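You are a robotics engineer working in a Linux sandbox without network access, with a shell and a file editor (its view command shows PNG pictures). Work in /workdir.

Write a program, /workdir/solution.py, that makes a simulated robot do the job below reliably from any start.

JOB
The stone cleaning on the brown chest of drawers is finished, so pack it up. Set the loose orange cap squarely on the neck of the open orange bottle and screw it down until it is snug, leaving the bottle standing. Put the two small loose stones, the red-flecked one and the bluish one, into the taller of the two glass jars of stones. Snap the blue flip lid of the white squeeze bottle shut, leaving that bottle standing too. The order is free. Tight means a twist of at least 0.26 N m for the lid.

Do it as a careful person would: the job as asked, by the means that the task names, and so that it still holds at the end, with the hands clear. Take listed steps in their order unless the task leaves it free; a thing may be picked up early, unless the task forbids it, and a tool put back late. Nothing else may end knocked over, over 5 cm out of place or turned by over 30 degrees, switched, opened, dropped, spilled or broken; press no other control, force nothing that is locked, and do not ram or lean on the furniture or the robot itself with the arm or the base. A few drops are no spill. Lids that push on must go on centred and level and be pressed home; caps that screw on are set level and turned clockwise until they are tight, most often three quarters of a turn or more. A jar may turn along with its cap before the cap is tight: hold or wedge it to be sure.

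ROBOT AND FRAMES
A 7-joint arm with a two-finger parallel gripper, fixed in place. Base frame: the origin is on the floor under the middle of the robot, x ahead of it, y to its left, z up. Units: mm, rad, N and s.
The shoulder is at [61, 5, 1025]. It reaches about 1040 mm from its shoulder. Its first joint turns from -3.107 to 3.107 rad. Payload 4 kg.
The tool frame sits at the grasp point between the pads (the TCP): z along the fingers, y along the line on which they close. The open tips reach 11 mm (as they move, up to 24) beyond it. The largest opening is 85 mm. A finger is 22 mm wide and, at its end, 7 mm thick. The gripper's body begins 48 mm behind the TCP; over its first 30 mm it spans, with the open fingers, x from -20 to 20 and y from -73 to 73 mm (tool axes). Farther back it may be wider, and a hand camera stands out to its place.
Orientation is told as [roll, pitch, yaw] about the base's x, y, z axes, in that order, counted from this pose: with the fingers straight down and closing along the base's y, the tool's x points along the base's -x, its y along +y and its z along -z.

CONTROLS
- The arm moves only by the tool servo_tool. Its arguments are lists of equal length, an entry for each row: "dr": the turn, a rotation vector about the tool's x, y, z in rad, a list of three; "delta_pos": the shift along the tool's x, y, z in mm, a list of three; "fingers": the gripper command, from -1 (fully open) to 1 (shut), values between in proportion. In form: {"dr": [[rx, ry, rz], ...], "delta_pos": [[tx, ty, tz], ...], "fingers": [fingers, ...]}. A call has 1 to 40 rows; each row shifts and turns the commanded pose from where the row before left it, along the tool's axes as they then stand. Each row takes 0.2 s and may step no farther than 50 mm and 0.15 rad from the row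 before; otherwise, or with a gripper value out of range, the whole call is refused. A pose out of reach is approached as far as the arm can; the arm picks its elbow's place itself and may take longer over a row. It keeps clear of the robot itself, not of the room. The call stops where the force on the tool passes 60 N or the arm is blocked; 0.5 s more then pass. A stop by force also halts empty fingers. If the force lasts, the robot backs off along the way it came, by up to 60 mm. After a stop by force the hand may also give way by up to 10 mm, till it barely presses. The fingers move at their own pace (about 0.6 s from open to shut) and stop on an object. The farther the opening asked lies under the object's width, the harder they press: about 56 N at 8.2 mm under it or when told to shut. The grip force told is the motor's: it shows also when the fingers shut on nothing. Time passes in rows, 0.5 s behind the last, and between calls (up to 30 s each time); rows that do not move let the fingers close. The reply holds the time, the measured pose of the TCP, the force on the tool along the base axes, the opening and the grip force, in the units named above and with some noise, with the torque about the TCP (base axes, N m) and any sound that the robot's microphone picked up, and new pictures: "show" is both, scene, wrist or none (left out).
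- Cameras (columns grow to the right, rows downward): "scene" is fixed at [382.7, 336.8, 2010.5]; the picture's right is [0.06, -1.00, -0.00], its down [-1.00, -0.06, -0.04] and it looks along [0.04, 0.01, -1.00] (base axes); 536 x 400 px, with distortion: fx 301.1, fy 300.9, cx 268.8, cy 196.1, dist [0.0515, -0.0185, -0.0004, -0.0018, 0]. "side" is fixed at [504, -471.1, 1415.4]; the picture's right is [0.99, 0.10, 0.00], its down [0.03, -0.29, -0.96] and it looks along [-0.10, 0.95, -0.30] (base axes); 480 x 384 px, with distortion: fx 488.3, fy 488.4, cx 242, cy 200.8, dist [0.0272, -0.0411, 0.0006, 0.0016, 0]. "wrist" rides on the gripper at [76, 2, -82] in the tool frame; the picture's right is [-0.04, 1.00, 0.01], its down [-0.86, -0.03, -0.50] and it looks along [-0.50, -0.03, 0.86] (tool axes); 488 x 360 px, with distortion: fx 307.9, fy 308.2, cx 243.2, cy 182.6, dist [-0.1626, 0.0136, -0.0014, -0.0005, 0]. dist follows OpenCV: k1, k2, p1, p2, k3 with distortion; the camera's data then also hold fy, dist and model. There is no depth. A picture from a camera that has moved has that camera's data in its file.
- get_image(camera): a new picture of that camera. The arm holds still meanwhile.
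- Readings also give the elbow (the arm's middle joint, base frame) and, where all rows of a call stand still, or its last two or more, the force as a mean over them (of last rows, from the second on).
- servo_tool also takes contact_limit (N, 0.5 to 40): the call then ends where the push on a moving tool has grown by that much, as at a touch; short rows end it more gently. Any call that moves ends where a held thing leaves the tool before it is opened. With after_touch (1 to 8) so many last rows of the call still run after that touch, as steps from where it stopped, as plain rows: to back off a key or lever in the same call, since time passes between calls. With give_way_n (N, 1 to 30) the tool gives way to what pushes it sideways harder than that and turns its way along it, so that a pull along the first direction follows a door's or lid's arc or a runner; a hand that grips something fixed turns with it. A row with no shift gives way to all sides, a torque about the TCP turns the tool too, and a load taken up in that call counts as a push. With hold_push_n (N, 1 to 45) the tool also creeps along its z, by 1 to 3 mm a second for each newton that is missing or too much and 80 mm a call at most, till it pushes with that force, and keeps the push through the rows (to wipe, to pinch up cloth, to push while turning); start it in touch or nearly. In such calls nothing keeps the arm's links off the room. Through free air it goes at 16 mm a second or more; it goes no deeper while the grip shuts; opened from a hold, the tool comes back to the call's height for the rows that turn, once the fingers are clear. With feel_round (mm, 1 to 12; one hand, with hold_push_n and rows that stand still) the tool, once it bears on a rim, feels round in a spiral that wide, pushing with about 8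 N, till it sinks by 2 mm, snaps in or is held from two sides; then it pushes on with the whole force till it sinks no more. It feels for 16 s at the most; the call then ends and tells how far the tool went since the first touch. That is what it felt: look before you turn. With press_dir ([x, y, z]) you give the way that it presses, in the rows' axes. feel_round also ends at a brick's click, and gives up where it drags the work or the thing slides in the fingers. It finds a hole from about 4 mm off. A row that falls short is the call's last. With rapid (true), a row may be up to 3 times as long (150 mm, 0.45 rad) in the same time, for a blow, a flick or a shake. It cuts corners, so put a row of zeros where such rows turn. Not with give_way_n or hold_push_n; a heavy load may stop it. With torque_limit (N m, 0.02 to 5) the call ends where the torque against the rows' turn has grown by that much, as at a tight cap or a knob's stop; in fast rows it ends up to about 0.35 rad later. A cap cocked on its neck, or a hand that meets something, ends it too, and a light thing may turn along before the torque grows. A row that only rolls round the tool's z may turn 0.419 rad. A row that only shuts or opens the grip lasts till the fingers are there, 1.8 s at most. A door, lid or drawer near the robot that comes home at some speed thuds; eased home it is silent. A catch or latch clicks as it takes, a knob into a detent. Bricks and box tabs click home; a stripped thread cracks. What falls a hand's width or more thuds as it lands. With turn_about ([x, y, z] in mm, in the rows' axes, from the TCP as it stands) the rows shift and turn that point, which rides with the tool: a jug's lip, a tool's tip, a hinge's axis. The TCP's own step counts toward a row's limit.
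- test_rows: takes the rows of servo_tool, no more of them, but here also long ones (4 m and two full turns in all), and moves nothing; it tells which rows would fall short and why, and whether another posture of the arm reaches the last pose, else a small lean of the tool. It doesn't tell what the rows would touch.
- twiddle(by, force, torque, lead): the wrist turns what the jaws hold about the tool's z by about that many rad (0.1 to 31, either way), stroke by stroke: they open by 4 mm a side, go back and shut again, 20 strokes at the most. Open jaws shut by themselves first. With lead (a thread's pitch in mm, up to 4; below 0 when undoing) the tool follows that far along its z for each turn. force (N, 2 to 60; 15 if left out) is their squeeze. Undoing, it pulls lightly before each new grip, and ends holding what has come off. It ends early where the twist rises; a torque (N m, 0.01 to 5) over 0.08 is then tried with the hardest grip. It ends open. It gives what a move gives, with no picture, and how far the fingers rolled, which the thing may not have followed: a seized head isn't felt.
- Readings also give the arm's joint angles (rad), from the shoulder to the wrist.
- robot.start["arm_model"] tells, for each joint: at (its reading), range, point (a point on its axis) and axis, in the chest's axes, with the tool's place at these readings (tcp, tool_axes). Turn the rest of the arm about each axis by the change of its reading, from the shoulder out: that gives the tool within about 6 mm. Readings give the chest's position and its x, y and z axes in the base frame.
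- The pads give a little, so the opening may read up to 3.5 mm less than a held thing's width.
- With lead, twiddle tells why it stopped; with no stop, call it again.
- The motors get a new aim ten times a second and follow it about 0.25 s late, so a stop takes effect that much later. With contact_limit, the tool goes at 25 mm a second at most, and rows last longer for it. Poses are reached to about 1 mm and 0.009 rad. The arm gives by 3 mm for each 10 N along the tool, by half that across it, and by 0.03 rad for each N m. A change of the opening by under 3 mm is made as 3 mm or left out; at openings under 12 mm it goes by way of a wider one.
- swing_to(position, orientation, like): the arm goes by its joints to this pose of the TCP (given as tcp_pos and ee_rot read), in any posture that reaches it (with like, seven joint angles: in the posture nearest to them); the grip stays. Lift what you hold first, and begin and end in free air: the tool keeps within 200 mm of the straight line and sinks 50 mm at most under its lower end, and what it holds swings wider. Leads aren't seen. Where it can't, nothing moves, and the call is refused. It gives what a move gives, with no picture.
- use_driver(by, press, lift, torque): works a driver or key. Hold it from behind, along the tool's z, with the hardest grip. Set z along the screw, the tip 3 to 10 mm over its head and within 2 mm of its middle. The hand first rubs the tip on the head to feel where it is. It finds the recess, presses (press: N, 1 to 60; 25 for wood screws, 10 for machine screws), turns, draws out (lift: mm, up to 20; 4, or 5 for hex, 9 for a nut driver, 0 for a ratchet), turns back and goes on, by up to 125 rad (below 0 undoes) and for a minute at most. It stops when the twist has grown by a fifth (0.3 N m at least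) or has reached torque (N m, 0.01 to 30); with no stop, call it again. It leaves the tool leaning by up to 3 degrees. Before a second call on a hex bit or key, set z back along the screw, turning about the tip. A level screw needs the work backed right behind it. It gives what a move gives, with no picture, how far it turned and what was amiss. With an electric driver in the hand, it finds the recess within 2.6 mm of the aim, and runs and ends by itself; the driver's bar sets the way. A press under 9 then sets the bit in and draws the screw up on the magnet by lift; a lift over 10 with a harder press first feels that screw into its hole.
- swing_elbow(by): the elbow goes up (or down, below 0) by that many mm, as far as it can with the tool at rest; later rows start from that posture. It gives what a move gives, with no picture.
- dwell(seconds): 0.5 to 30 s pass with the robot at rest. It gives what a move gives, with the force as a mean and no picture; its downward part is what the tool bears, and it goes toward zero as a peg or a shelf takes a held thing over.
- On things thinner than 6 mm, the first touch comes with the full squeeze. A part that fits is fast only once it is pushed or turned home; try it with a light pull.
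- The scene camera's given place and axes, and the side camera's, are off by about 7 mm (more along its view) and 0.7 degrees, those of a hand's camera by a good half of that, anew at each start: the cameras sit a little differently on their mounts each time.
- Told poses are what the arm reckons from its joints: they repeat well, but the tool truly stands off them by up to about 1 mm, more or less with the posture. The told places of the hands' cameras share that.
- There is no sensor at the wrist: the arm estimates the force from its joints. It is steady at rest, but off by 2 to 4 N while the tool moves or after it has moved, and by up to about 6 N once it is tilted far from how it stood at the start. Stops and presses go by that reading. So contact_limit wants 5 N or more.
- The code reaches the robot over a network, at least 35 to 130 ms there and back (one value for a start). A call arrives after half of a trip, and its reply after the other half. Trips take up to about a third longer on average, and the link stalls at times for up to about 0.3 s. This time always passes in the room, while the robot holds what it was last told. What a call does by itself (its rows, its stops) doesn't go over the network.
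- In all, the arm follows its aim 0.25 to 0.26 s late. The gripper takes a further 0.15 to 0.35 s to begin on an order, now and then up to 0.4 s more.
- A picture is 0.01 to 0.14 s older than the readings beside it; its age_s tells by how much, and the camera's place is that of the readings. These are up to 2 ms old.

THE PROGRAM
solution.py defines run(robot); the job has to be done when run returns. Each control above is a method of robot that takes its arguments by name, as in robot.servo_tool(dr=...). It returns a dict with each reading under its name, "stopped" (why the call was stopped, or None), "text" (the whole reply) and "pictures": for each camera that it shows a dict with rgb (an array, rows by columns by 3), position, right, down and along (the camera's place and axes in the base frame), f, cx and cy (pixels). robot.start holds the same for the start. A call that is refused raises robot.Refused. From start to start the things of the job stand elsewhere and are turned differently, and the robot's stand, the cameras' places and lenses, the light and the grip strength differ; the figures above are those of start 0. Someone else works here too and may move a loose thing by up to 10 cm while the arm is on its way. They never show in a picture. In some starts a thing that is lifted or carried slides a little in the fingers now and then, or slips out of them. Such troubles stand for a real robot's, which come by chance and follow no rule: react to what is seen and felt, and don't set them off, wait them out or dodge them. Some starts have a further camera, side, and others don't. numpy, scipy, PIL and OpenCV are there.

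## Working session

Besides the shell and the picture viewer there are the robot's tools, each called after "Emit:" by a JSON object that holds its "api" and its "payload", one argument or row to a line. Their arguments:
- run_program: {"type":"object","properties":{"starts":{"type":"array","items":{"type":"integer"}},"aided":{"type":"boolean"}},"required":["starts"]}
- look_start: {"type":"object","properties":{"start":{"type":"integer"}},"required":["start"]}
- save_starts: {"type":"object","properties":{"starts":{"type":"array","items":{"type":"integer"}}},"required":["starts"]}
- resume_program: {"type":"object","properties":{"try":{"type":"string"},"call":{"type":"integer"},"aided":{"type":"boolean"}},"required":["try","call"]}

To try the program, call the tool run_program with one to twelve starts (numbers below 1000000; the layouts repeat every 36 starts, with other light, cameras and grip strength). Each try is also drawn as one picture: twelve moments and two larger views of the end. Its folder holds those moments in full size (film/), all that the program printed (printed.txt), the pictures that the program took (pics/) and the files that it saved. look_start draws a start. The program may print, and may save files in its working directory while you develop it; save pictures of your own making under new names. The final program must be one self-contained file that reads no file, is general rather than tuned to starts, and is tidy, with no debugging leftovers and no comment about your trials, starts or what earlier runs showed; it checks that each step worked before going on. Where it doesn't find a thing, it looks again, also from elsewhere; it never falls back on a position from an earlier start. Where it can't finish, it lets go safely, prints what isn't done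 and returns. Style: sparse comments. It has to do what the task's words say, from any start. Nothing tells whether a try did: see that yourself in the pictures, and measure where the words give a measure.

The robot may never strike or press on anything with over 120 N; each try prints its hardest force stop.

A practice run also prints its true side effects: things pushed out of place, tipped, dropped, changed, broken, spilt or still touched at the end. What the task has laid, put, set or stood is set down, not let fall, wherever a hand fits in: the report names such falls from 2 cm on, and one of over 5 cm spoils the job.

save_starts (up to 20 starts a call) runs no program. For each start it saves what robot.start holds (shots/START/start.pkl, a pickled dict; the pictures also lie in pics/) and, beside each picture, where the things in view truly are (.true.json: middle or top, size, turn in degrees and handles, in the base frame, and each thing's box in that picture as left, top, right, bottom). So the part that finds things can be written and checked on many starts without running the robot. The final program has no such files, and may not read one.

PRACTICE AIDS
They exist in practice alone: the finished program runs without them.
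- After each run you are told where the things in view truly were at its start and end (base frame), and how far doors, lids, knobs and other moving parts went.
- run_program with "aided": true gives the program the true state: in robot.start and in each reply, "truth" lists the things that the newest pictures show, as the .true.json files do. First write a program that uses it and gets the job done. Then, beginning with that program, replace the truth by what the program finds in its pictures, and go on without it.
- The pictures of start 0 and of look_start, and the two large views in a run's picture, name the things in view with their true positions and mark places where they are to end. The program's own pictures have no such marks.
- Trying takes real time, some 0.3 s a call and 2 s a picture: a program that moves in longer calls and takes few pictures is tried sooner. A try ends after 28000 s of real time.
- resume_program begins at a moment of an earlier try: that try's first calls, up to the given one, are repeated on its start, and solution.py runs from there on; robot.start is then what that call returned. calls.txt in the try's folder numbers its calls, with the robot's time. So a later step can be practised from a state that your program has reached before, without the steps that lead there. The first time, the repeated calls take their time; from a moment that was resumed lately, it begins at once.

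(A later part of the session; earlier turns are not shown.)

```bash
cd /workdir; cat src/60_job.py
```

```text
# ---------------------------------------------------------------- the job

def worth(clearance):
    """What a clearance counts for in choosing a way: much while it is small."""
    return np.where(clearance > -1.5, 22 * np.tanh(clearance / 13), -np.inf)


def turned(pose, centre, angle):
    """This pose turned anticlockwise about the upright through `centre`."""
    turn = rot(UP * angle)
    return centre + turn @ (pose[0] - centre), turn @ pose[1]


def moved(poses, offset):
    return [(position + offset, axes) for position, axes in poses]


def foot_in_hand(axes, width, gap, slide=0.0):
    """Where, in the tool frame, a thing's foot lies when the tips that pinch it clear the top by `gap`."""
    up = axes[..., 2, :]
    x = np.clip(slide - 15 * up[..., 0], -7, 7)
    height = gap + x * up[..., 0] + 11 * np.abs(up[..., 0]) + (width / 2 + 10) * np.abs(up[..., 1])
    return np.stack([x, 0 * x, 0 * x + tip_reach(width)], -1) - up * np.asarray(height)[..., None]


def flap_push(lid, axes):
    """For shut fingers held so: the TCP's way that folds the flap down, and its leverage at the start."""
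    radius, out = lid[3], heading(lid[4])
    pin, hinge = np.cross(UP, out), lid[:3] + out * 1.05 * radius

    def touch(angle, spot):
        """Where the TCP stands to touch the flap's rim, or its face (None), and which way it pushes."""
        length, face = -rot(pin * angle) @ out, rot(pin * angle) @ UP
        point, push, overhang = hinge + radius * (0.4 * face + 1.85 * length), -face, 0.0
        if spot is not None:
            spoke = length * np.cos(spot) + pin * np.sin(spot)
            point, overhang = hinge + radius * (0.4 * face + 1.05 * length + spoke), 12.0
            push = unit(np.cross(axes[:, 2], np.cross(face, spoke)))
            push *= -np.sign(push @ (spoke + 0.01 * face))
        corner = np.clip(push @ axes * 4, -1, 1) * [11, 7.5, 0] + UP * (tip_reach(0) - overhang)
        return point - axes @ corner, push, push @ np.cross(point - hinge, pin)

    spot = max(np.linspace(-1.0, 1.0, 11), key=lambda s: touch(lid[5], s)[2])
    stops = [touch(angle, spot if axes[:, 2] @ rot(pin * angle) @ UP > 0.05 else None)
             for angle in np.linspace(max(lid[5], 0.35), 0.15, 12)]
    start, push, leverage = stops[0]
    return [start - 11 * push] + [stop[0] for stop in stops], leverage


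class Load(collections.namedtuple("Load", "foot pitch way opening")):
    """A thing in the hand: its foot in the tool frame, and how the hand came down to it."""

    @property
    def outline(self):
        ring = heading(around(16)) * (self.opening / 2 - 6)
        return self.foot + np.vstack([ring - UP, ring + 27 * UP]) @ self.way[0][1]


class Screwer:
    """Turns a cap that sits on its neck, with a new grip at either end of the hand's free stroke."""

    LEAD, THREAD = 0.64, 4.7  # mm for each rad; rad until it is down

    def __init__(self, arm, foot, stroke):
        self.arm, self.foot, self.stroke = arm, foot, stroke
        self.axis, self.axes = arm.aim[0] + arm.aim[1] @ foot, arm.aim[1]
        self.level, self.opening = self.cap()[2], arm.width + 15
        self.used = self.total = 0.0
        self.hardest = 52.0

    def cap(self):
        return self.arm.position + self.arm.axes @ self.foot

    def wind(self, angle, shift=0.0, rate=0.14, **options):
        """Turn the hand clockwise about the cap while it shifts."""
        position, axes = self.arm.aim
        centre = position + axes @ self.foot
        parts = np.linspace(0, 1, int(abs(angle) / rate) + 2)[1:]
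        self.arm.move([turned((position + shift * part, axes), centre + shift * part, -angle * part)
                       for part in parts], **options)
        angle -= wrap(rotvec(self.arm.aim[1] @ axes.T)[2] + angle)
        self.used += angle
        return angle

    def ease(self, angle=0.0, rise=1.0):
        """Take the pressure off, and bring the cap back over the place where it was seated."""
        position, axes = self.arm.aim
        self.wind(angle, at_height(self.axis - axes @ self.foot, self.arm.position[2] + rise) - position, step=8)

    def crept(self):
        """How far the hand has slid down the cap."""
        return self.level - self.LEAD * np.clip(self.total, 0, self.THREAD) - self.cap()[2]

    def grip(self):
        self.arm.grip(0, rest=2)
        if not self.arm.holding:
            raise Trouble("the fingers lost the cap")

    def make_room(self, angle):
        """Grip anew if the stroke has no room for this turn, or the grip has slid or tilted."""
        arm = self.arm
        sound = arm.holding and -7 < self.crept() < 2 and norm(arm.aim[1][2] - self.axes[2]) < 0.05
        if not (sound and -0.01 < self.used + angle < self.stroke):
            self.ease()
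            arm.grip(self.opening)
            axes = rot(-UP * self.used) @ self.axes
            arm.move([(at_height(self.axis, self.cap()[2] + self.crept() + 3) - axes @ self.foot, axes)])
            self.wind(self.stroke * (angle < 0) - self.used)
            self.grip()

    def twist(self, angle, push):
        self.make_room(angle)
        self.arm.bear_down(push, 2)
        angle = self.wind(angle, -self.LEAD * angle * UP)
        self.total += angle
        return angle

    def turn_bottle_back(self, angle):
        """Off the chest by a hair, the bottle follows without the cap coming undone."""
        count = int(angle / (self.stroke - 0.05)) + 1
        for _ in range(count):
            self.make_room(-angle / count)
            self.ease(rise=9)
            self.wind(-angle / count, rate=0.07)
            self.arm.shift(-9 * UP, step=2)

    def wrench(self):
        """One hard stroke; tell whether the pads held. Pressed with 50 N, the bottle resists some 0.5 N m."""
        arm = self.arm
        self.make_room(0.62)
        arm.bear_down(self.hardest, 2.5)
        dev_twist(self, 0, 1)
        if self.crept() < 3:
            self.total += self.wind(0.3, rate=0.11)
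        held = self.crept() < 3 and not arm.stopped
        dev_twist(self, 0, 1)
        if not held:
            self.hardest = max(26, 0.85 * self.hardest if arm.stopped else 0.95 * arm.force[2])
        elif arm.force[2] < self.hardest - 10:
            self.wind(0.12, arm.thrust(self.hardest))
            dev_twist(self, 0, 1)
        self.ease(0.1)
        return held

    def release(self):
        """Keep turning clockwise while the fingers open, so that they cannot drag the cap back."""
        self.wind(0.1, rate=0.015, opening=self.opening)


class Job(Looker):
    def __init__(self, robot):
        super().__init__(robot)
        self.scene = self.hinge = None
        self.done = []
        self.doubted = {}
        self.way_out = []
        self.surveys = 0

    def survey(self, earlier=()):
        """Look the whole chest over, each time from other places."""
        self.room = Room(self.top, lambda points: ceiling(self.top, points))
        if not self.load:
            self.arm.grip(OPEN)
        views = self.overview((0, 60, -60)[self.surveys % 3])
        self.surveys += 1
        if earlier:
            self.calibrate(views)
            views += earlier
            self.top.rise_to(top_height(views, self.top))
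            self.top = exact_top(views, self.top, self.arm.shoulder)
        self.scene = Scene(views, self.top, CAP in self.done)
        self.room = self.scene.room()
        dev_scene(self)

    def rising(self, pose, direction, straight, room, opening):
        """A way up into free air that is straight at first, then leans and dodges as needed; or None."""
        arm, body = self.arm, hand_points(opening)
        way = [(pose[0] + direction * d, pose[1]) for d in np.linspace(0, straight, 4)]
        if not all(arm.reaches(*p) for p in way):
            return None
        dodges = np.random.default_rng(0).uniform(-1, 1, (400, 6)) * np.linspace(0, 1, 400)[:, None]
        shifts, turns = dodges[:, :3] * [12, 12, 0], dodges[:, 3:] * 0.13
        costs, turns = 0.2 * norm(shifts) + 25 * norm(turns), Rotation.from_rotvec(turns).as_matrix()
        while way[-1][0][2] < 1.35 * self.top.z + 40:
            positions, axes = way[-1][0] + shifts + UP * 20, turns @ way[-1][1]
            smooth = np.abs(arm.posture(positions, axes) - arm.posture(*way[-1])).max(1) < 0.6
            good = np.flatnonzero(arm.reaches(positions, axes) & smooth)
            if not len(good):
                return None
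            best = good[np.argmin(costs[good])]
            if room.clearance([(positions[best], axes[best])], body) < 22:
                best = good[np.argmax(2 * worth(room.gaps(positions[good], axes[good], body)) - costs[good])]
            way.append((positions[best], axes[best]))
        return way

    def withdraw(self):
        """Back up the way that the hand came down."""
        self.way_out = [pose for pose in self.way_out if pose[0][2] > self.arm.position[2] + 3]
        if not self.arm.move(self.way_out, step=20):
            raise Trouble("on its way up the hand " + (self.arm.stopped or "fell short"))
        self.way_out = []

    def approach(self, poses):
        if not self.arm.move(poses, step=20, contact_limit=9):
            raise Trouble("the hand " + (self.arm.stopped or "fell short"))

    def carry_to(self, way):
        """Bring the load to the upper end of this way."""
        self.travel(way[-1], step=25)
        self.way_out = way
        self.check_load()

    def check_load(self):
        if not self.arm.holding:
            raise Trouble("it slipped out of the fingers")

    def doubt(self, name, place):
        """A thing seems to have moved: look anew, unless a new look has just put it in the same place."""
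        earlier, self.doubted[name] = self.doubted.get(name), place.copy()
        if earlier is None or not near(place, earlier, 4):
            raise Trouble(f"the {name} is no longer where it was seen")

    def let_go(self, opening):
        self.arm.grip(opening, rest=3)
        self.arm.aim, self.load = self.arm.pose, None

    # ------------------------------------------------------------ picking up

    def plan_pick(self, room, place, width, opening, grasps, costs):
        """The best way down to a thing, and its clearance; grasps are rows of yaw, pitch, roll, slide and gap."""
        arm, body = self.arm, hand_points(opening)
        axes = tool_axes(*grasps[:, :3].T)
        feet = foot_in_hand(axes, width, grasps[:, 4], grasps[:, 3])
        positions = at_height(place, self.top.z) - np.einsum("nij,nj->ni", axes, feet)
        costs = costs + 0.3 * np.abs(arm.posture(positions, axes)[:, 6]) + 2 * ~arm.reaches(positions, axes, 0.15)
        costs *= (opening - width) / 18  # the narrower grasp is for where room counts most
        good = np.flatnonzero(arm.reaches(positions, axes, 0.02))
        hopes = worth(room.gaps(positions[good], axes[good], body)) - costs[good]
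        best, load, clearance = -np.inf, None, -np.inf
        for hope, i in sorted(zip(hopes, good), reverse=True)[:40]:
            for direction in (UP, -axes[i][:, 2]):
                way = hope > best + 0.5 and self.rising((positions[i], axes[i]), direction, 36, room, opening)
                free = room.clearance(way, body) if way else -np.inf
                if worth(free) - costs[i] > best:
                    best, load, clearance = worth(free) - costs[i], Load(feet[i], grasps[i, 1], way, opening), free
                    note = opening, grasps[i], round(float(free), 1), arm.posture(*way[0])
        if load: print("# plan", *note)
        return load, clearance

    def look_at(self, name):
        """Two close pictures of a small thing, and its rough place."""
        if name not in self.scene.small:
            raise Trouble("it was not found")
        place = self.scene.small[name]
        views = self.tour([(place + self.top.along * side + UP * 0.5 * self.top.z, place, 0) for side in (-70, 40)])
        self.scene.views += views
        return views, place

    def pick(self, name, place, width, grasps, costs, locate):
        """Take a thing up; `locate` tells its exact place from a last picture."""
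        arm, scene = self.arm, self.scene
        dev_err(name, place)
        for spare, give, need in ((18, 0, 9), (9, 0, 1.5), (9, 1, 1.5), (9, 2, 1.5), (9, 3, -1.5)):
            load, clearance = self.plan_pick(scene.room(name, give), place, width, width + spare, grasps, costs)
            if clearance > need:
                break
        else:
            raise Trouble("the hand has no room at it")
        print("# give", give)
        arm.grip(load.opening)
        self.travel(load.way[-1])
        way = self.way_out = load.way
        self.approach(way[:2:-1])
        try:
            offset = locate([self.snap()], place) - place
        except Trouble:
            offset = None
        print("# offset", offset)
        if offset is None or norm(offset) > 5:
            self.doubt(name, place)
            offset = 0.0
        dev_err(name, place + offset)
        arm.aim = arm.pose
        way[:4] = moved(way[:4], offset)
        if not arm.move(way[2::-1], step=6, contact_limit=7) and norm(arm.position - way[0][0]) > 5:
            raise Trouble("the hand did not get down to it")
        arm.grip(width + 5)
        if name != CAP:  # a stone is safe only with the tips right down on the top
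            arm.shift(-7 * UP, step=1.5, contact_limit=5)
            print("# touch", arm.position[2] - way[0][0][2], bool(arm.stopped))
        arm.grip(0, rest=2)
        print("# width", arm.width)
        if not 0.5 * width < arm.width < width + 8:
            arm.grip(load.opening)
            raise Trouble("the fingers missed it")
        self.load = load
        del scene.small[name]
        self.withdraw()
        self.check_load()

    def put_down(self):
        """Set the load on a free spot of the top, near where it was taken from."""
        arm, load = self.arm, self.load
        position, axes = load.way[0]
        places = self.top.grid(15.0, -45).reshape(-1, 3) - axes @ load.foot
        all_axes, body = np.broadcast_to(axes, (len(places), 3, 3)), hand_points(load.opening)
        merits = worth(self.room.gaps(places, all_axes, np.vstack([body, load.outline]))) - 0.02 * norm(places - position)
        ways = (self.rising((places[i], axes), UP, 36, self.room, load.opening) for i in np.argsort(-merits)[:200])
        way = next((way for way in ways if way and self.room.clearance(way, body) > 8), load.way)
        self.carry_to(way)
        self.approach(way[:0:-1])
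        arm.move(moved(way[:1], -3 * UP), step=2, contact_limit=5)
        self.let_go(load.opening)
        self.withdraw()

    # ------------------------------------------------------------ the stones

    def plan_drop(self, jar, foot):
        """The most upright way down into the jar."""
        room, body = self.scene.room(JAR), hand_points(40)
        rim = at_height(jar, self.top.z + JAR_HEIGHTS[0] * jar[3])
        plans = []
        for pitch, yaw in itertools.product(np.arange(-3, 7) * 0.1, around(24)):
< truncated lines 324-349 >
...cate)

    def pack_stone(self, name):
        arm = self.arm
        if len(self.scene.jars) < 2:
            raise Trouble("the two jars were not found")
        self.pick_stone(name)
        jar = self.scene.jars[0]
        way = self.plan_drop(jar, self.load.foot)
        self.carry_to(way)
        if not shows_stack(self.snap(), jar):
            self.doubt(JAR, jar)
        self.approach(way[:0:-1])
        arm.move(moved(way[:1], 14 * way[0][1][:, 2]), step=2, contact_limit=5)
        print("# rim", arm.position[2] - way[0][0][2], arm.width)
        if not arm.stopped or arm.holding and arm.position[2] > way[0][0][2] + 20:
            raise Trouble("the hand did not feel the jar's rim at the expected depth")
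        arm.shift(-2.5 * arm.axes[:, 2])
        self.let_go(arm.width + 6)
        self.withdraw()
        arm.grip(0)
        if arm.holding:
            raise Trouble("it stayed between the fingers")
        dev_jar(self, name)

    # ------------------------------------------------------------ the cap

    def plan_turns(self, room, mouth, pitch, foot):
        """The pose that seats the cap at the start of the longest free clockwise stroke, and that stroke."""
        arm, body, yaws = self.arm, hand_points(60), -around(48)
        poses = [(mouth[:3] - 2 * UP - tool_axes(yaw, pitch) @ foot, tool_axes(yaw, pitch)) for yaw in yaws]
        good = [arm.reaches(*pose, 0.03) and arm.reaches(pose[0] + UP * 36, pose[1])
                and room.clearance([pose], body) >= 12 for pose in poses]
        runs = [(good[i:] + good[:i] + [False]).index(False) for i in range(48)]
        return poses[np.argmax(runs)], (max(runs) - 1) * 2 * np.pi / 48

    def pick_cap(self, room, mouth):
        """Take the cap with a lean of the tool that also lets it turn on the bottle."""
        width, height = 2 * mouth[3] + 6.5, 1.45 * mouth[3]
        strokes = {pitch: self.plan_turns(room, mouth, pitch, foot_in_hand(tool_axes(0, pitch), width, 6))[1]
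                   for pitch in np.arange(-12, 17) * 0.05}
        grasps = combinations(around(144), [pitch for pitch in strokes if strokes[pitch] > 0.7], [0], [0], [6])
        if not len(grasps):
            raise Trouble("the hand has no room at the bottle")

        def locate(pictures, place):
            guess = [*place[:2], self.top.z + height - 1, width / 2]
            ring, score = fit_ring(pictures, more_orange, guess, [9, 9, 0, 2], depth=height - 2)
            print("# cap", ring - guess, score)
            if score < 0.45:
                raise Trouble("it is not where it was seen")
            if pictures is not views and near(ring, place, 5):
                ring, _ = fit_ring(views + 2 * pictures, more_orange, guess, [5, 5, 6, 2], depth=height - 2)
            return at_height(ring, self.top.z)

        views, place = self.look_at(CAP)
        costs = np.array([22 * abs(pitch) + 4 / strokes[pitch] for pitch in grasps[:, 1]])
        self.pick(CAP, locate(views, place), width, grasps, costs, locate)

    def follow_cap(self):
        """Look whether the level cap has slid along the fingers, and keep its foot up to date."""
        arm, view = self.arm, self.snap()
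        view.usable[:] = True
        slides, height = np.arange(-12, 24, 0.25), 0.61 * arm.width
        feet = self.load.foot - np.outer(slides, UP)
        rings = np.insert(arm.position + feet @ arm.axes.T + UP * (height - 1), 3, arm.width / 2 - 0.5, 1)
        best = np.argmax(sum(ring_score([view], warm_edge, rings, gap, height - 2) for gap in (1, 2))
                         - 0.005 * np.abs(slides))
        print("# slid", slides[best])
        if abs(slides[best]) > 2.5:
            self.load = self.load._replace(foot=feet[best])

    def sees_mouth(self, mouth):
        """From just above, look past the held cap whether the mouth is at this place."""
        arm, hover = self.arm, self.arm.aim
        rim = mouth[:3] + heading(around(20)) * mouth[3]
        for aside in (0, 20, 40, 60):
            self.approach(moved([hover], -aside * unit(hover[1][:, 0] * [1, 1, 0])))
            view = self.snap()
            if view.sees(rim).mean() > 0.7:
                break
        ring, score = fit_ring([view], hollow, mouth, [8, 8, 0, 0])
        print("# mouth close", aside, (ring - mouth)[:2], score)
        arm.aim = arm.pose
        self.approach([hover])
        return score > 0.35 and norm(ring - mouth) < 3.5

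    def seat_cap(self, mouth, axes):
        """Dab the cap down ever farther from the aim until it slides over the neck."""
        arm, rim = self.arm, mouth[2] + 15
        offsets = combinations(range(-4, 5), range(-4, 5)) @ heading(bearing(axes[:, 0]) + around(6)[:2]) * 1.1
        for offset in sorted(offsets, key=lambda offset: norm(offset) + 0.3 * abs(offset @ axes[:, 1]))[:29]:
            on_rim = [(at_height(mouth, rim) + offset - axes @ self.load.foot, axes)]
            arm.move(moved(on_rim, 6 * UP), step=5, contact_limit=9)
            arm.move(moved(on_rim, -33 * UP), step=2, contact_limit=6)
            self.check_load()
            sunk = on_rim[0][0][2] - arm.position[2]
            if arm.stopped and sunk > 9:
                print("# seat", offset[:2], sunk, rim - mouth[2])
                return
            if sunk > 3:  # the cap has slid along the fingers
                self.load = self.load._replace(foot=self.load.foot + UP * sunk / axes[2, 2])
            else:
                rim -= sunk
            if not arm.stopped:
                break
            arm.shift(4 * UP)
            arm.settle()
        raise Trouble("the cap did not go over the neck")

    def snap_bottle(self, screwer):
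        """A picture of the bottle; a hand that leans far has to let go and draw back, or the cap hides it."""
        arm, load = self.arm, self.load
        if load.pitch < 0.52:
            return self.snap()
        screwer.ease()
        screwer.release()
        self.load, low = None, arm.aim
        arm.shift(-80 * low[1][:, 2])
        view = self.snap()
        self.approach([low])
        screwer.grip()
        self.load = load
        return view

    def tighten(self, screwer, mouth, yaw):
        """Run the cap down until the bottle turns along, then wrench it; tell whether that worked."""
        def bottle_turn(guess):
            yaws = yaw - guess + np.arange(-0.7, 0.7, 0.02)
            turn = yaw - bottle_yaw([self.snap_bottle(screwer)], self.top, at_height(screwer.cap(), mouth[2]), yaws)
            lags.append(round(np.degrees(turn)))
            return turn

        turn, followed, lags = 0.0, 0, []
        while turn < (0.26 if screwer.total > screwer.THREAD else 0.5):
            if screwer.total > 2 * screwer.THREAD or screwer.twist(0.3, 10) < 0.05:
                return False
            turn = bottle_turn(turn)
        for _ in range(18):
            if turn > -0.2:
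                screwer.turn_bottle_back(turn + 0.4)
                turn = bottle_turn(-0.4)
            before, held = turn, screwer.wrench()
            turn = bottle_turn(before + 0.2)
            followed = followed + 1 if held and turn > before + 0.22 else 0
            if followed >= (1 if screwer.total > screwer.THREAD else 2):
                break
        self.scene.mouth[:2], self.scene.yaw = screwer.cap()[:2], yaw - turn
        print("# lags", len(lags), *lags, screwer.total)
        return followed > 0 and screwer.total > 0.7 * screwer.THREAD

    def screw_cap(self):
        arm, top = self.arm, self.top
        if self.scene.mouth is None:
            raise Trouble("the orange bottle was not found")
        views = self.circle(self.scene.mouth[:3], 200)
        self.calibrate(views)
        mouth, score = fit_ring(views, hollow, self.scene.mouth, [5, 5, 12, 2])
        print("# mouth", score); dev_err(BOTTLE, mouth)
        if score < 0.45:
            raise Trouble("the bottle's open mouth was not found")
        yaw = bottle_yaw(views, top, mouth, np.arange(-0.2, 3.4, 0.02))
        room = self.scene.room(BOTTLE)
        self.pick_cap(room, mouth)
        load = self.load._replace(opening=round(arm.width) + 15)
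        seated, stroke = self.plan_turns(room, mouth, load.pitch, load.foot)
        way = self.rising(seated, UP, 36, room, load.opening)
        if stroke < 0.65 or not way:
            raise Trouble("the hand has no room at the bottle")
        self.carry_to(way)
        self.approach(way[:2:-1])
        self.follow_cap()
        if not self.sees_mouth(mouth):
            self.doubt(BOTTLE, mouth)
        self.seat_cap(mouth, seated[1])
        arm.grip(load.opening)  # it settles squarely on the neck
        arm.shift(arm.axes @ (self.load.foot - load.foot))
        arm.grip(0, rest=2)
        self.load = load
        self.check_load()
        dev_bottle(self)
        screwer = Screwer(arm, load.foot, stroke)
        tight = self.tighten(screwer, mouth, yaw)
        for _ in range(0 if tight else int(min(screwer.total, screwer.THREAD) / 0.3) + 3):
            screwer.twist(-0.3, 25)
        dev_twist(screwer, 0, 0)
        low = arm.pose
        self.way_out = self.rising(low, UP, 36, room, load.opening) or moved([low], 36 * UP)
        if not tight:
            place = np.r_[screwer.cap()[:2], mouth[2:]]
            screwer.ease(rise=32)
            if self.sees_mouth(place):
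                raise Trouble("the cap did not take the thread")
            arm.move([low], step=3)
        screwer.release()
        self.let_go(load.opening)
        self.withdraw()
        dev_bottle(self)
        if not tight:
            raise Trouble("the cap is on, but may not be tight")

    # ------------------------------------------------------------ the flip lid

    def plan_flap(self, lid):
        arm, room, body = self.arm, self.scene.room(LID), hand_points(0)
        plans = []
        for lean, side, yaw in itertools.product(np.arange(0, 1.25, 0.15), around(16), around(12)):
            axes = rot(heading(side) * lean) @ tool_axes(yaw + lid[4])
            if (lean == 0 and side) or not arm.reaches(lid[:3] + UP * 15 - 24 * axes[:, 2], axes):
                continue
            places, leverage = flap_push(lid, axes)
            if arm.reaches(np.array(places), axes, 0.02).all():
                merit = min(leverage, 18) - 10 * lean - abs(arm.posture(places[0], axes)[6]) - abs(np.sin(2 * yaw))
                plans.append((merit, [(place, axes) for place in places], lean, leverage))
        for need in (14, 5):
            for _, path, lean, leverage in sorted(plans, key=lambda plan: -plan[0]):
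                if room.clearance(path, body) >= need:
                    ways = [self.rising(pose, -pose[1][:, 2], 40, room, 0) for pose in (path[0], path[-1])]
                    if all(ways) and room.clearance(ways[0] + ways[1], body) >= need:
                        print("# flap", lean, leverage, need)
                        return path, *ways
        raise Trouble("the hand has no room at the flip lid")

    def measure_lid(self):
        if self.scene.lid is None:
            raise Trouble("the blue lid was not found")
        guess, spread = [*self.scene.lid, 19, 0, 1.4], [16, 16, 14, 3, np.pi, 1.4]
        if self.hinge is not None:  # a flap that is down hides which side its hinge is on
            guess[4], spread[4] = self.hinge, 0.05
        lid, score = fit_lid(self.circle(self.scene.lid, 230), guess, spread)
        print("# lid", lid, score)
        if score < 0.45:
            raise Trouble("the blue lid is not where it was seen")
        return lid

    def shut_lid(self):
        arm, lid = self.arm, self.measure_lid()
        path, way_in, way_out = self.plan_flap(lid)
        self.travel(way_in[-1])
        seen, score = fit_lid([self.snap()], lid, [10, 10, 0, 0, 0, 0])
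        print("# lid close", (seen - lid)[:2], score)
        if score < 0.2 or norm(seen - lid) > 5:
            raise Trouble("the blue lid is no longer where it was seen")
        arm.grip(0)
        self.way_out = way_in
        self.approach(way_in[::-1])
        self.hinge, arm.heard = lid[4], ""
        arm.move(path, step=3, contact_limit=9)
        if norm(arm.position - path[-1][0]) > 8:
            raise Trouble("the flap did not fold down")
        self.way_out = way_out
        arm.shift(-16 * UP, step=1.5, contact_limit=6)
        rest = arm.pose
        if "click" not in arm.heard:
            arm.bear_down(52, 8)
        print("# press", arm.position - rest[0], arm.aim[0] - rest[0], arm.force, arm.heard)
        if "click" not in arm.heard and 24 < arm.force[2] < 48:
            arm.shift(arm.thrust(52))
            print("# thrust", arm.position - rest[0], arm.force, arm.heard, arm.stopped)
        arm.move([rest], step=8)
        self.withdraw()
        dev_lid(self)
        if "click" not in arm.heard:
            raise Trouble("the lid did not click")

    # ------------------------------------------------------------ the whole job

    def recover(self):
        """After a trouble, bring the hand into free air and set down what it holds."""
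        arm = self.arm
        for again in range(4):
            try:
                arm.settle()
                if not arm.holding:
                    self.load = None
                if not self.way_out and self.room.clearance([arm.pose], hand_points(round(arm.width))) < 20:
                    self.way_out = self.rising(arm.pose, UP, 5, self.room, round(arm.width)) or []
                self.withdraw()
                if self.load and again:
                    self.survey()
                if self.load:
                    self.put_down()
                return
            except Trouble as trouble:
                print("while backing off:", trouble)
        raise Trouble("the hand does not get free")

    def attempt(self, name, step):
        """Try a step a few times, looking anew after each failure; the hand ends empty."""
        for _ in range(3):
            try:
                if self.scene is None:
                    self.survey()
                self.arm.grip(OPEN)
                step()
                self.done.append(name)
                return
            except Trouble as trouble:
                print(f"{name}: {trouble}")
                self.recover()
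                self.scene = None

    def work(self):
        self.survey(self.get_ready())
        steps = {CAP: self.screw_cap, RED_STONE: lambda: self.pack_stone(RED_STONE),
                 BLUE_STONE: lambda: self.pack_stone(BLUE_STONE), LID: self.shut_lid}
        for name in 2 * list(steps):
            TAG[0] = name
            if name not in self.done:
                self.attempt(name, steps[name])


def run(robot):
    job = Job(robot)
    try:
        job.work()
    except (Trouble, robot.Refused) as trouble:
        print("gave up:", trouble)
    for name in (CAP, RED_STONE, BLUE_STONE, LID):
        print(f"{name}: {'done' if name in job.done else 'NOT done'}")
```

```bash
cd /workdir; sed -n 318,352p src/60_job.py; cat src/10_geom.py src/20_arm.py
```

```text
    def plan_drop(self, jar, foot):
        """The most upright way down into the jar."""
        room, body = self.scene.room(JAR), hand_points(40)
        rim = at_height(jar, self.top.z + JAR_HEIGHTS[0] * jar[3])
        plans = []
        for pitch, yaw in itertools.product(np.arange(-3, 7) * 0.1, around(24)):
            axes = tool_axes(yaw, pitch)
            low = rim - UP * 50 - axes @ foot, axes
            if self.arm.reaches(*low, 0.03) and self.arm.reaches(low[0] - 75 * axes[:, 2], axes):
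                merit = worth(room.clearance([low], body)) - 20 * abs(pitch) - 0.7 * abs(self.arm.posture(*low)[6])
                plans.append((merit, low, pitch))
        for _, low, pitch in sorted(plans, key=lambda plan: -plan[0]):
            way = self.rising(low, -low[1][:, 2], 75, room, 40)
            if way and room.clearance(way, body) > 4:
                print("# drop", (pitch, room.clearance(way, body)))
                return way
        raise Trouble("the hand has no room at the jar")

    def pick_stone(self, name):
        """Take a stone, across its narrow side if there is room, for there it cannot twist out."""
        views, place = self.look_at(name)
        patch = fit_stone(views, self.top, place)
        grasps = combinations(around(72), np.arange(-8, 13) * 0.08, np.arange(-3, 4) * 0.05, [-4, 0, 4], [3])
        grasps[:, 4] -= 12 * np.abs(grasps[:, 2])
        spans = np.ptp(patch @ heading(around(72) + np.pi / 2).T, axis=0)
        costs = np.abs(grasps) @ [0, 12, 28, 0.6, 0] + 0.8 * np.interp(grasps[:, 0], around(72), spans - spans.min())

        def locate(pictures, place):
            seen = fit_stone(pictures, self.top, place).mean(0)
            return place if near(seen, place, 9) else seen

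        self.pick(name, patch.mean(0), round(0.039 * self.top.z), grasps, costs, locate)

    def pack_stone(self, name):
        arm = self.arm
"""Cap the orange bottle, put the two loose stones into the tall jar and snap the flip lid shut."""
import collections
import functools
import itertools

import cv2
import numpy as np
from scipy import ndimage, optimize
from scipy.spatial.transform import Rotation

UP = np.array([0.0, 0.0, 1.0])
DOWN = np.diag([-1.0, 1.0, -1.0])
OPEN = 85.0
MAST = np.array([-68.0, 177.0])  # the post on the robot's own base
JAR_HEIGHTS = 4.13, 3.45  # of the tall and the short jar, in radii
RED_STONE, BLUE_STONE, CAP = "red-flecked stone", "bluish stone", "orange cap"
JAR, BOTTLE, LID = "tall jar", "orange bottle", "flip lid"


class Trouble(Exception):
    """A step did not work; it may be tried again."""


# ---------------------------------------------------------------- geometry

def norm(v):
    return np.linalg.norm(v, axis=-1)


def unit(v):
    v = np.asarray(v, float)
    return v / np.maximum(norm(v), 1e-9)[..., None]


def rot(vector):
    return cv2.Rodrigues(np.asarray(vector, float))[0]


def rotvec(matrix):
    return Rotation.from_matrix(matrix).as_rotvec()


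def wrap(angle):
    return (angle + np.pi) % (2 * np.pi) - np.pi


def heading(angle):
    return np.stack([np.cos(angle), np.sin(angle), np.zeros_like(angle)], -1)


def bearing(v):
    return np.arctan2(v[..., 1], v[..., 0])


def around(count):
    return np.arange(count) * 2 * np.pi / count


def combinations(*ranges):
    return np.stack(np.meshgrid(*ranges), -1).reshape(-1, len(ranges))


def near(points, place, radius):
    return norm(points[..., :2] - place[:2]) < radius


def at_height(point, z):
    return np.array([point[0], point[1], z], float)


def tool_axes(yaw, pitch=0.0, roll=0.0):
    """Fingers down, the hand camera towards `yaw`; a positive pitch swings the tips that way."""
    angles = np.stack(np.broadcast_arrays(yaw + np.pi, pitch + np.pi, roll), -1)
    return Rotation.from_euler("ZYX", angles).as_matrix()


def tip_reach(width):
    """How far the finger tips lie beyond the TCP at this opening."""
    return np.sqrt(57.5 ** 2 - (width / 2 - 5.7) ** 2) - 33.2


def finger_boxes(width):
    tip, y = tip_reach(width), width / 2
    boxes = [((-11, 11), (y, y + 7.5), (tip - 38, tip)),
             ((-19.5, 19.5), (y, y + 16), (tip - 58, tip - 38)),
             ((-14, 14), (y, y + 31), (tip - 70, tip - 50)),
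             ((-19.5, 19.5), (0.3 * y, y + 14), (-75, tip - 56)),
             ((-14, 14), (y, 52 + 0.5 * y), (-70, tip - 72)),
             ((-14, 14), (0, 62 + 0.25 * y), (-95, tip - 88))]
    return boxes + [(xs, (-ys[1], -ys[0]), zs) for xs, ys, zs in boxes]


def box_points(box, step):
    axes = [np.linspace(lo, hi, int(np.ceil((hi - lo) / step)) + 1) for lo, hi in box]
    grid = np.stack(np.meshgrid(*axes, indexing="ij"), -1)
    shell = np.ones(grid.shape[:3], bool)
    shell[1:-1, 1:-1, 1:-1] = False
    return grid[shell]


@functools.cache
def hand_points(width):
    """Points on the surface of the fingers, the hand's fittings and the wrist, in the tool frame."""
    fittings = [((62, 103), (-21, 21), (-112, -70)), ((40, 62), (-15, 15), (-122, -95)),
                ((-57, -38), (-21, 21), (-120, -76)), ((40, 82), (-46, 46), (-162, -133))]
    tube = [heading(around(14)) * (39 if z > -250 else 48) + UP * z for z in range(-85, -370, -25)]
    return np.vstack([box_points(b, 22) for b in finger_boxes(width) + fittings] + tube)


class View:
    """A picture with its camera; the columns of `axes` are right, down and along."""

    def __init__(self, picture):
        self.rgb = np.ascontiguousarray(picture["rgb"], np.uint8)
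        self.told_eye = np.array(picture["position"], float)
        self.told_axes = Rotation.from_matrix(
            np.column_stack([picture["right"], picture["down"], picture["along"]])).as_matrix()
        self.eye, self.axes = self.told_eye, self.told_axes
        self.focal = np.array([picture["f"], picture.get("fy", picture["f"])], float)
        self.centre = np.array([picture["cx"], picture["cy"]], float)
        self.dist = np.array(picture.get("dist", np.zeros(5)), float)
        self.size = np.array(self.rgb.shape[1::-1])
        self.usable = np.ones(self.rgb.shape[:2], bool)

    def correct(self, mount):
        self.eye = self.told_eye + self.told_axes @ mount[:3]
        self.axes = self.told_axes @ rot(mount[3:])

    def distort(self, x, y):
        k1, k2, p1, p2, k3 = self.dist
        r2 = np.minimum(x * x + y * y, 3.0)
        gain = 1 + r2 * (k1 + r2 * (k2 + r2 * k3))
        return (x * gain + 2 * p1 * x * y + p2 * (r2 + 2 * x * x),
                y * gain + 2 * p2 * x * y + p1 * (r2 + 2 * y * y))

    def project(self, points):
        local = (np.asarray(points) - self.eye) @ self.axes
        depth = np.maximum(local[..., 2], 1e-3)
        x, y = local[..., 0] / depth, local[..., 1] / depth
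        pixels = np.stack(self.distort(x, y), -1) * self.focal + self.centre
        return np.where((x * x + y * y < 1.9)[..., None], pixels, -1e3)

    def rays(self, pixels):
        """Directions of these pixels in the camera's own axes."""
        seen = (np.asarray(pixels, float) - self.centre) / self.focal
        flat = seen.copy()
        for _ in range(25):
            flat = np.clip(flat + seen - np.stack(self.distort(flat[..., 0], flat[..., 1]), -1), -2, 2)
        return unit(np.concatenate([flat, np.ones_like(flat[..., :1])], -1))

    def on_level(self, pixels, z):
        rays = self.rays(pixels) @ self.axes.T
        return self.eye + rays * ((z - self.eye[2]) / np.minimum(rays[..., 2:], -1e-3))

    def sample(self, image, points):
        """The image's values where these points show; 0 outside of it."""
        pixels = self.project(points).astype(np.float32)
        grid = pixels.reshape(-1, pixels.shape[-2] if pixels.ndim > 1 else 1, 2)
        values = cv2.remap(np.asarray(image, np.float32), grid, None, cv2.INTER_LINEAR)
        return values.reshape(pixels.shape[:-1] + image.shape[2:])

    def sees(self, points):
        return self.sample(self.usable, points) > 0.99

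    def cover(self, points):
        """Mask of the convex outline of these points."""
        mask = np.zeros(self.rgb.shape[:2], np.uint8)
        pixels = self.project(points)
        pixels = pixels[pixels[:, 0] > -999]
        if len(pixels):
            cv2.fillConvexPoly(mask, cv2.convexHull(np.round(pixels).astype(np.int32)), 1)
        return mask > 0

    def mask_fingers(self, position, axes, width):
        for box in finger_boxes(width):
            grown = [(lo - 5, hi + 5) for lo, hi in box]
            self.usable &= ~self.cover(position + box_points(grown, 10) @ axes.T)


# ---------------------------------------------------------------- the arm

class Arm:
    """Readings, the commanded pose, and a simple elbow-up model of the joints."""

    LOWEST = np.array([-2.2, 0.05, -1, 0.3, -2.0, 0.3, -3.0])
    HIGHEST = np.array([1.5, 2.0, 1, 2.47, 2.0, 1.97, 3.0])

    def __init__(self, robot):
        self.robot = robot
        model = robot.start["arm_model"]
        points = np.array(model["point"])
        self.shoulder = at_height(points[0], points[1][2]) + robot.start["chest position"]
        self.upper, self.fore = norm(points[3] - points[1]), norm(points[5] - points[3])
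        self.hand = norm(np.array(model["tcp"]) - points[5])
        self.heard = ""
        self.read(robot.start)
        self.aim = self.pose
        self.opening = min(self.width, OPEN)
        camera = View(robot.start["pictures"]["wrist"])
        self.camera_at = (camera.eye - self.position) @ self.axes
        self.camera_axes = self.axes.T @ camera.axes

    def read(self, reply):
        self.reply = reply
        self.position = np.array(reply["tcp_pos"], float)
        self.axes = Rotation.from_euler("xyz", reply["ee_rot"]).as_matrix() @ DOWN
        self.pose = self.position, self.axes
        self.force = np.array(reply.get("mean force", reply["ft_force"]), float)
        self.moment = np.array(reply["moment"], float)
        self.width = float(reply["grip_width"])
        self.holding = self.width > 8 and reply["gripper_force"] > 5
        self.joints = np.array(reply["joint angles"], float)
        self.stopped = reply["stopped"]
        self.fell_short = "out of reach" in reply["text"]
        self.heard += str(reply.get("heard") or "")

    def posture(self, position, axes):
        """The joint angles for one pose or many."""
        wrist = position - self.hand * axes[..., 2] - self.shoulder
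        a, b = self.upper, self.fore
        span = np.clip(norm(wrist), a - b + 1, a + b - 0.01)
        elbow = np.pi - np.arccos((a * a + b * b - span * span) / (2 * a * b))
        lift = np.arccos(unit(wrist)[..., 2]) - np.arccos((a * a + span * span - b * b) / (2 * a * span))
        out, slope = heading(bearing(wrist)), np.asarray(lift + elbow)[..., None]
        fore, side = out * np.sin(slope) + UP * np.cos(slope), np.cross(UP, out)
        m = np.stack([np.cross(side, fore), side, fore], -2) @ axes
        return np.stack([bearing(wrist), lift, 0 * lift, elbow, -np.arctan2(m[..., 1, 2], m[..., 0, 2]),
                         np.arccos(np.clip(m[..., 2, 2], -1, 1)), np.arctan2(m[..., 2, 1], m[..., 2, 0])], -1)

    def pose_of(self, q):
        upper = rot(UP * q[0]) @ rot([0, q[1], 0])
        fore = upper @ rot([0, q[3], 0])
        axes = fore @ rot(-UP * q[4]) @ rot([0, q[5], 0]) @ rot(UP * (np.pi - q[6]))
        return self.shoulder + self.upper * upper[:, 2] + self.fore * fore[:, 2] + self.hand * axes[:, 2], axes

    def reaches(self, position, axes, spare=0.0):
        q = self.posture(position, axes)
        return np.all((q > self.LOWEST + spare) & (q < self.HIGHEST - spare), -1)

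    def eased(self, position, axes):
        """This pose, with the tool leant just as far as it takes to reach it; or None."""
        leans = np.outer(np.arange(0, 1.2, 0.03), [1, -1]).reshape(-1, 1)
        leant = Rotation.from_rotvec(leans * unit(np.cross(position - self.shoulder, UP))).as_matrix() @ axes
        good = np.flatnonzero(self.reaches(position, leant))
        return (position, leant[good[0]]) if len(good) else None

    def move(self, poses, step=40.0, turn=0.14, opening=None, rest=0, **options):
        """Go through these poses in straight legs; tell whether the last one was reached."""
        if opening is not None:
            self.opening = float(np.clip(opening, 0, OPEN))
        shifts, turns = [], []
        position, axes = self.aim
        for target, target_axes in poses:
            swing = rotvec(axes.T @ target_axes)
            count = int(np.ceil(max(norm(target - position) / step, norm(swing) / turn, 1e-6)))
            for i in range(count):
                shifts.append(((target - position) @ axes @ rot(swing * i / count) / count).tolist())
                turns.append((swing / count).tolist())
            position, axes = target, target_axes
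        shifts += [[0.0] * 3] * rest
        turns += [[0.0] * 3] * rest
        for i in range(0, len(shifts), 40):
            fingers = [1 - 2 * self.opening / OPEN] * len(shifts[i:i + 40])
            self.read(self.robot.servo_tool(dr=turns[i:i + 40], delta_pos=shifts[i:i + 40],
                                            fingers=fingers, **options))
            if self.stopped or self.fell_short:
                self.aim = self.pose
                return False
        self.aim = position, axes
        return True

    def shift(self, offset, **options):
        return self.move([(self.aim[0] + offset, self.aim[1])], **options)

    def grip(self, opening, rest=1):
        self.move([], opening=opening, rest=rest)

    def settle(self):
        """In free air: take the measured pose as the commanded one."""
        self.move([], rest=1)
        self.aim = self.pose

    def bear_down(self, force, sink=np.inf):
        """From a touch, push down with this force without drifting aside.

        It ends early at a click, where the hand has sunk by `sink`, or where the arm would count as blocked."""
        start, self.heard = self.position + 24 * self.axes[:, 2], ""
        for _ in range(24):
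            lack = min(force - self.force[2], 2 * (31 + self.aim[0][2] - self.position[2]))
            drift = self.position + 24 * self.axes[:, 2] - start
            if abs(lack) < 2 or drift[2] < -sink:
                break
            if not self.shift(-at_height(drift, np.clip(0.45 * lack, -9, 4)), step=3) or "click" in self.heard:
                break

    def thrust(self, force):
        """The shift that raises the present push to this force; a stretched arm gives too much to keep it up."""
        return (self.aim[0] - self.position) * (force / max(self.force[2], force / 2.1) - 1)

    def swing(self, position, axes):
        """Go by the joints into the elbow-up posture; tell whether the arm found a way."""
        try:
            self.read(self.robot.swing_to(position=position.tolist(), like=self.posture(position, axes).tolist(),
                                          orientation=Rotation.from_matrix(axes @ DOWN).as_euler("xyz").tolist()))
        except self.robot.Refused:
            return False
        self.aim = self.pose if self.stopped else (position, axes)
        return not self.stopped

    def camera_poses(self, eyes, target, yaws, nod):
        """The tool's poses that have the camera at `eyes` see `target` by `nod` above the picture's middle."""
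        along = unit(target - eyes)
        right = unit(np.cross(along, heading(yaws)))
        axes = np.stack([right, np.cross(along, right), along], -1) @ rot([-nod, 0, 0]) @ self.camera_axes.T
        return eyes - axes @ self.camera_at, axes
```

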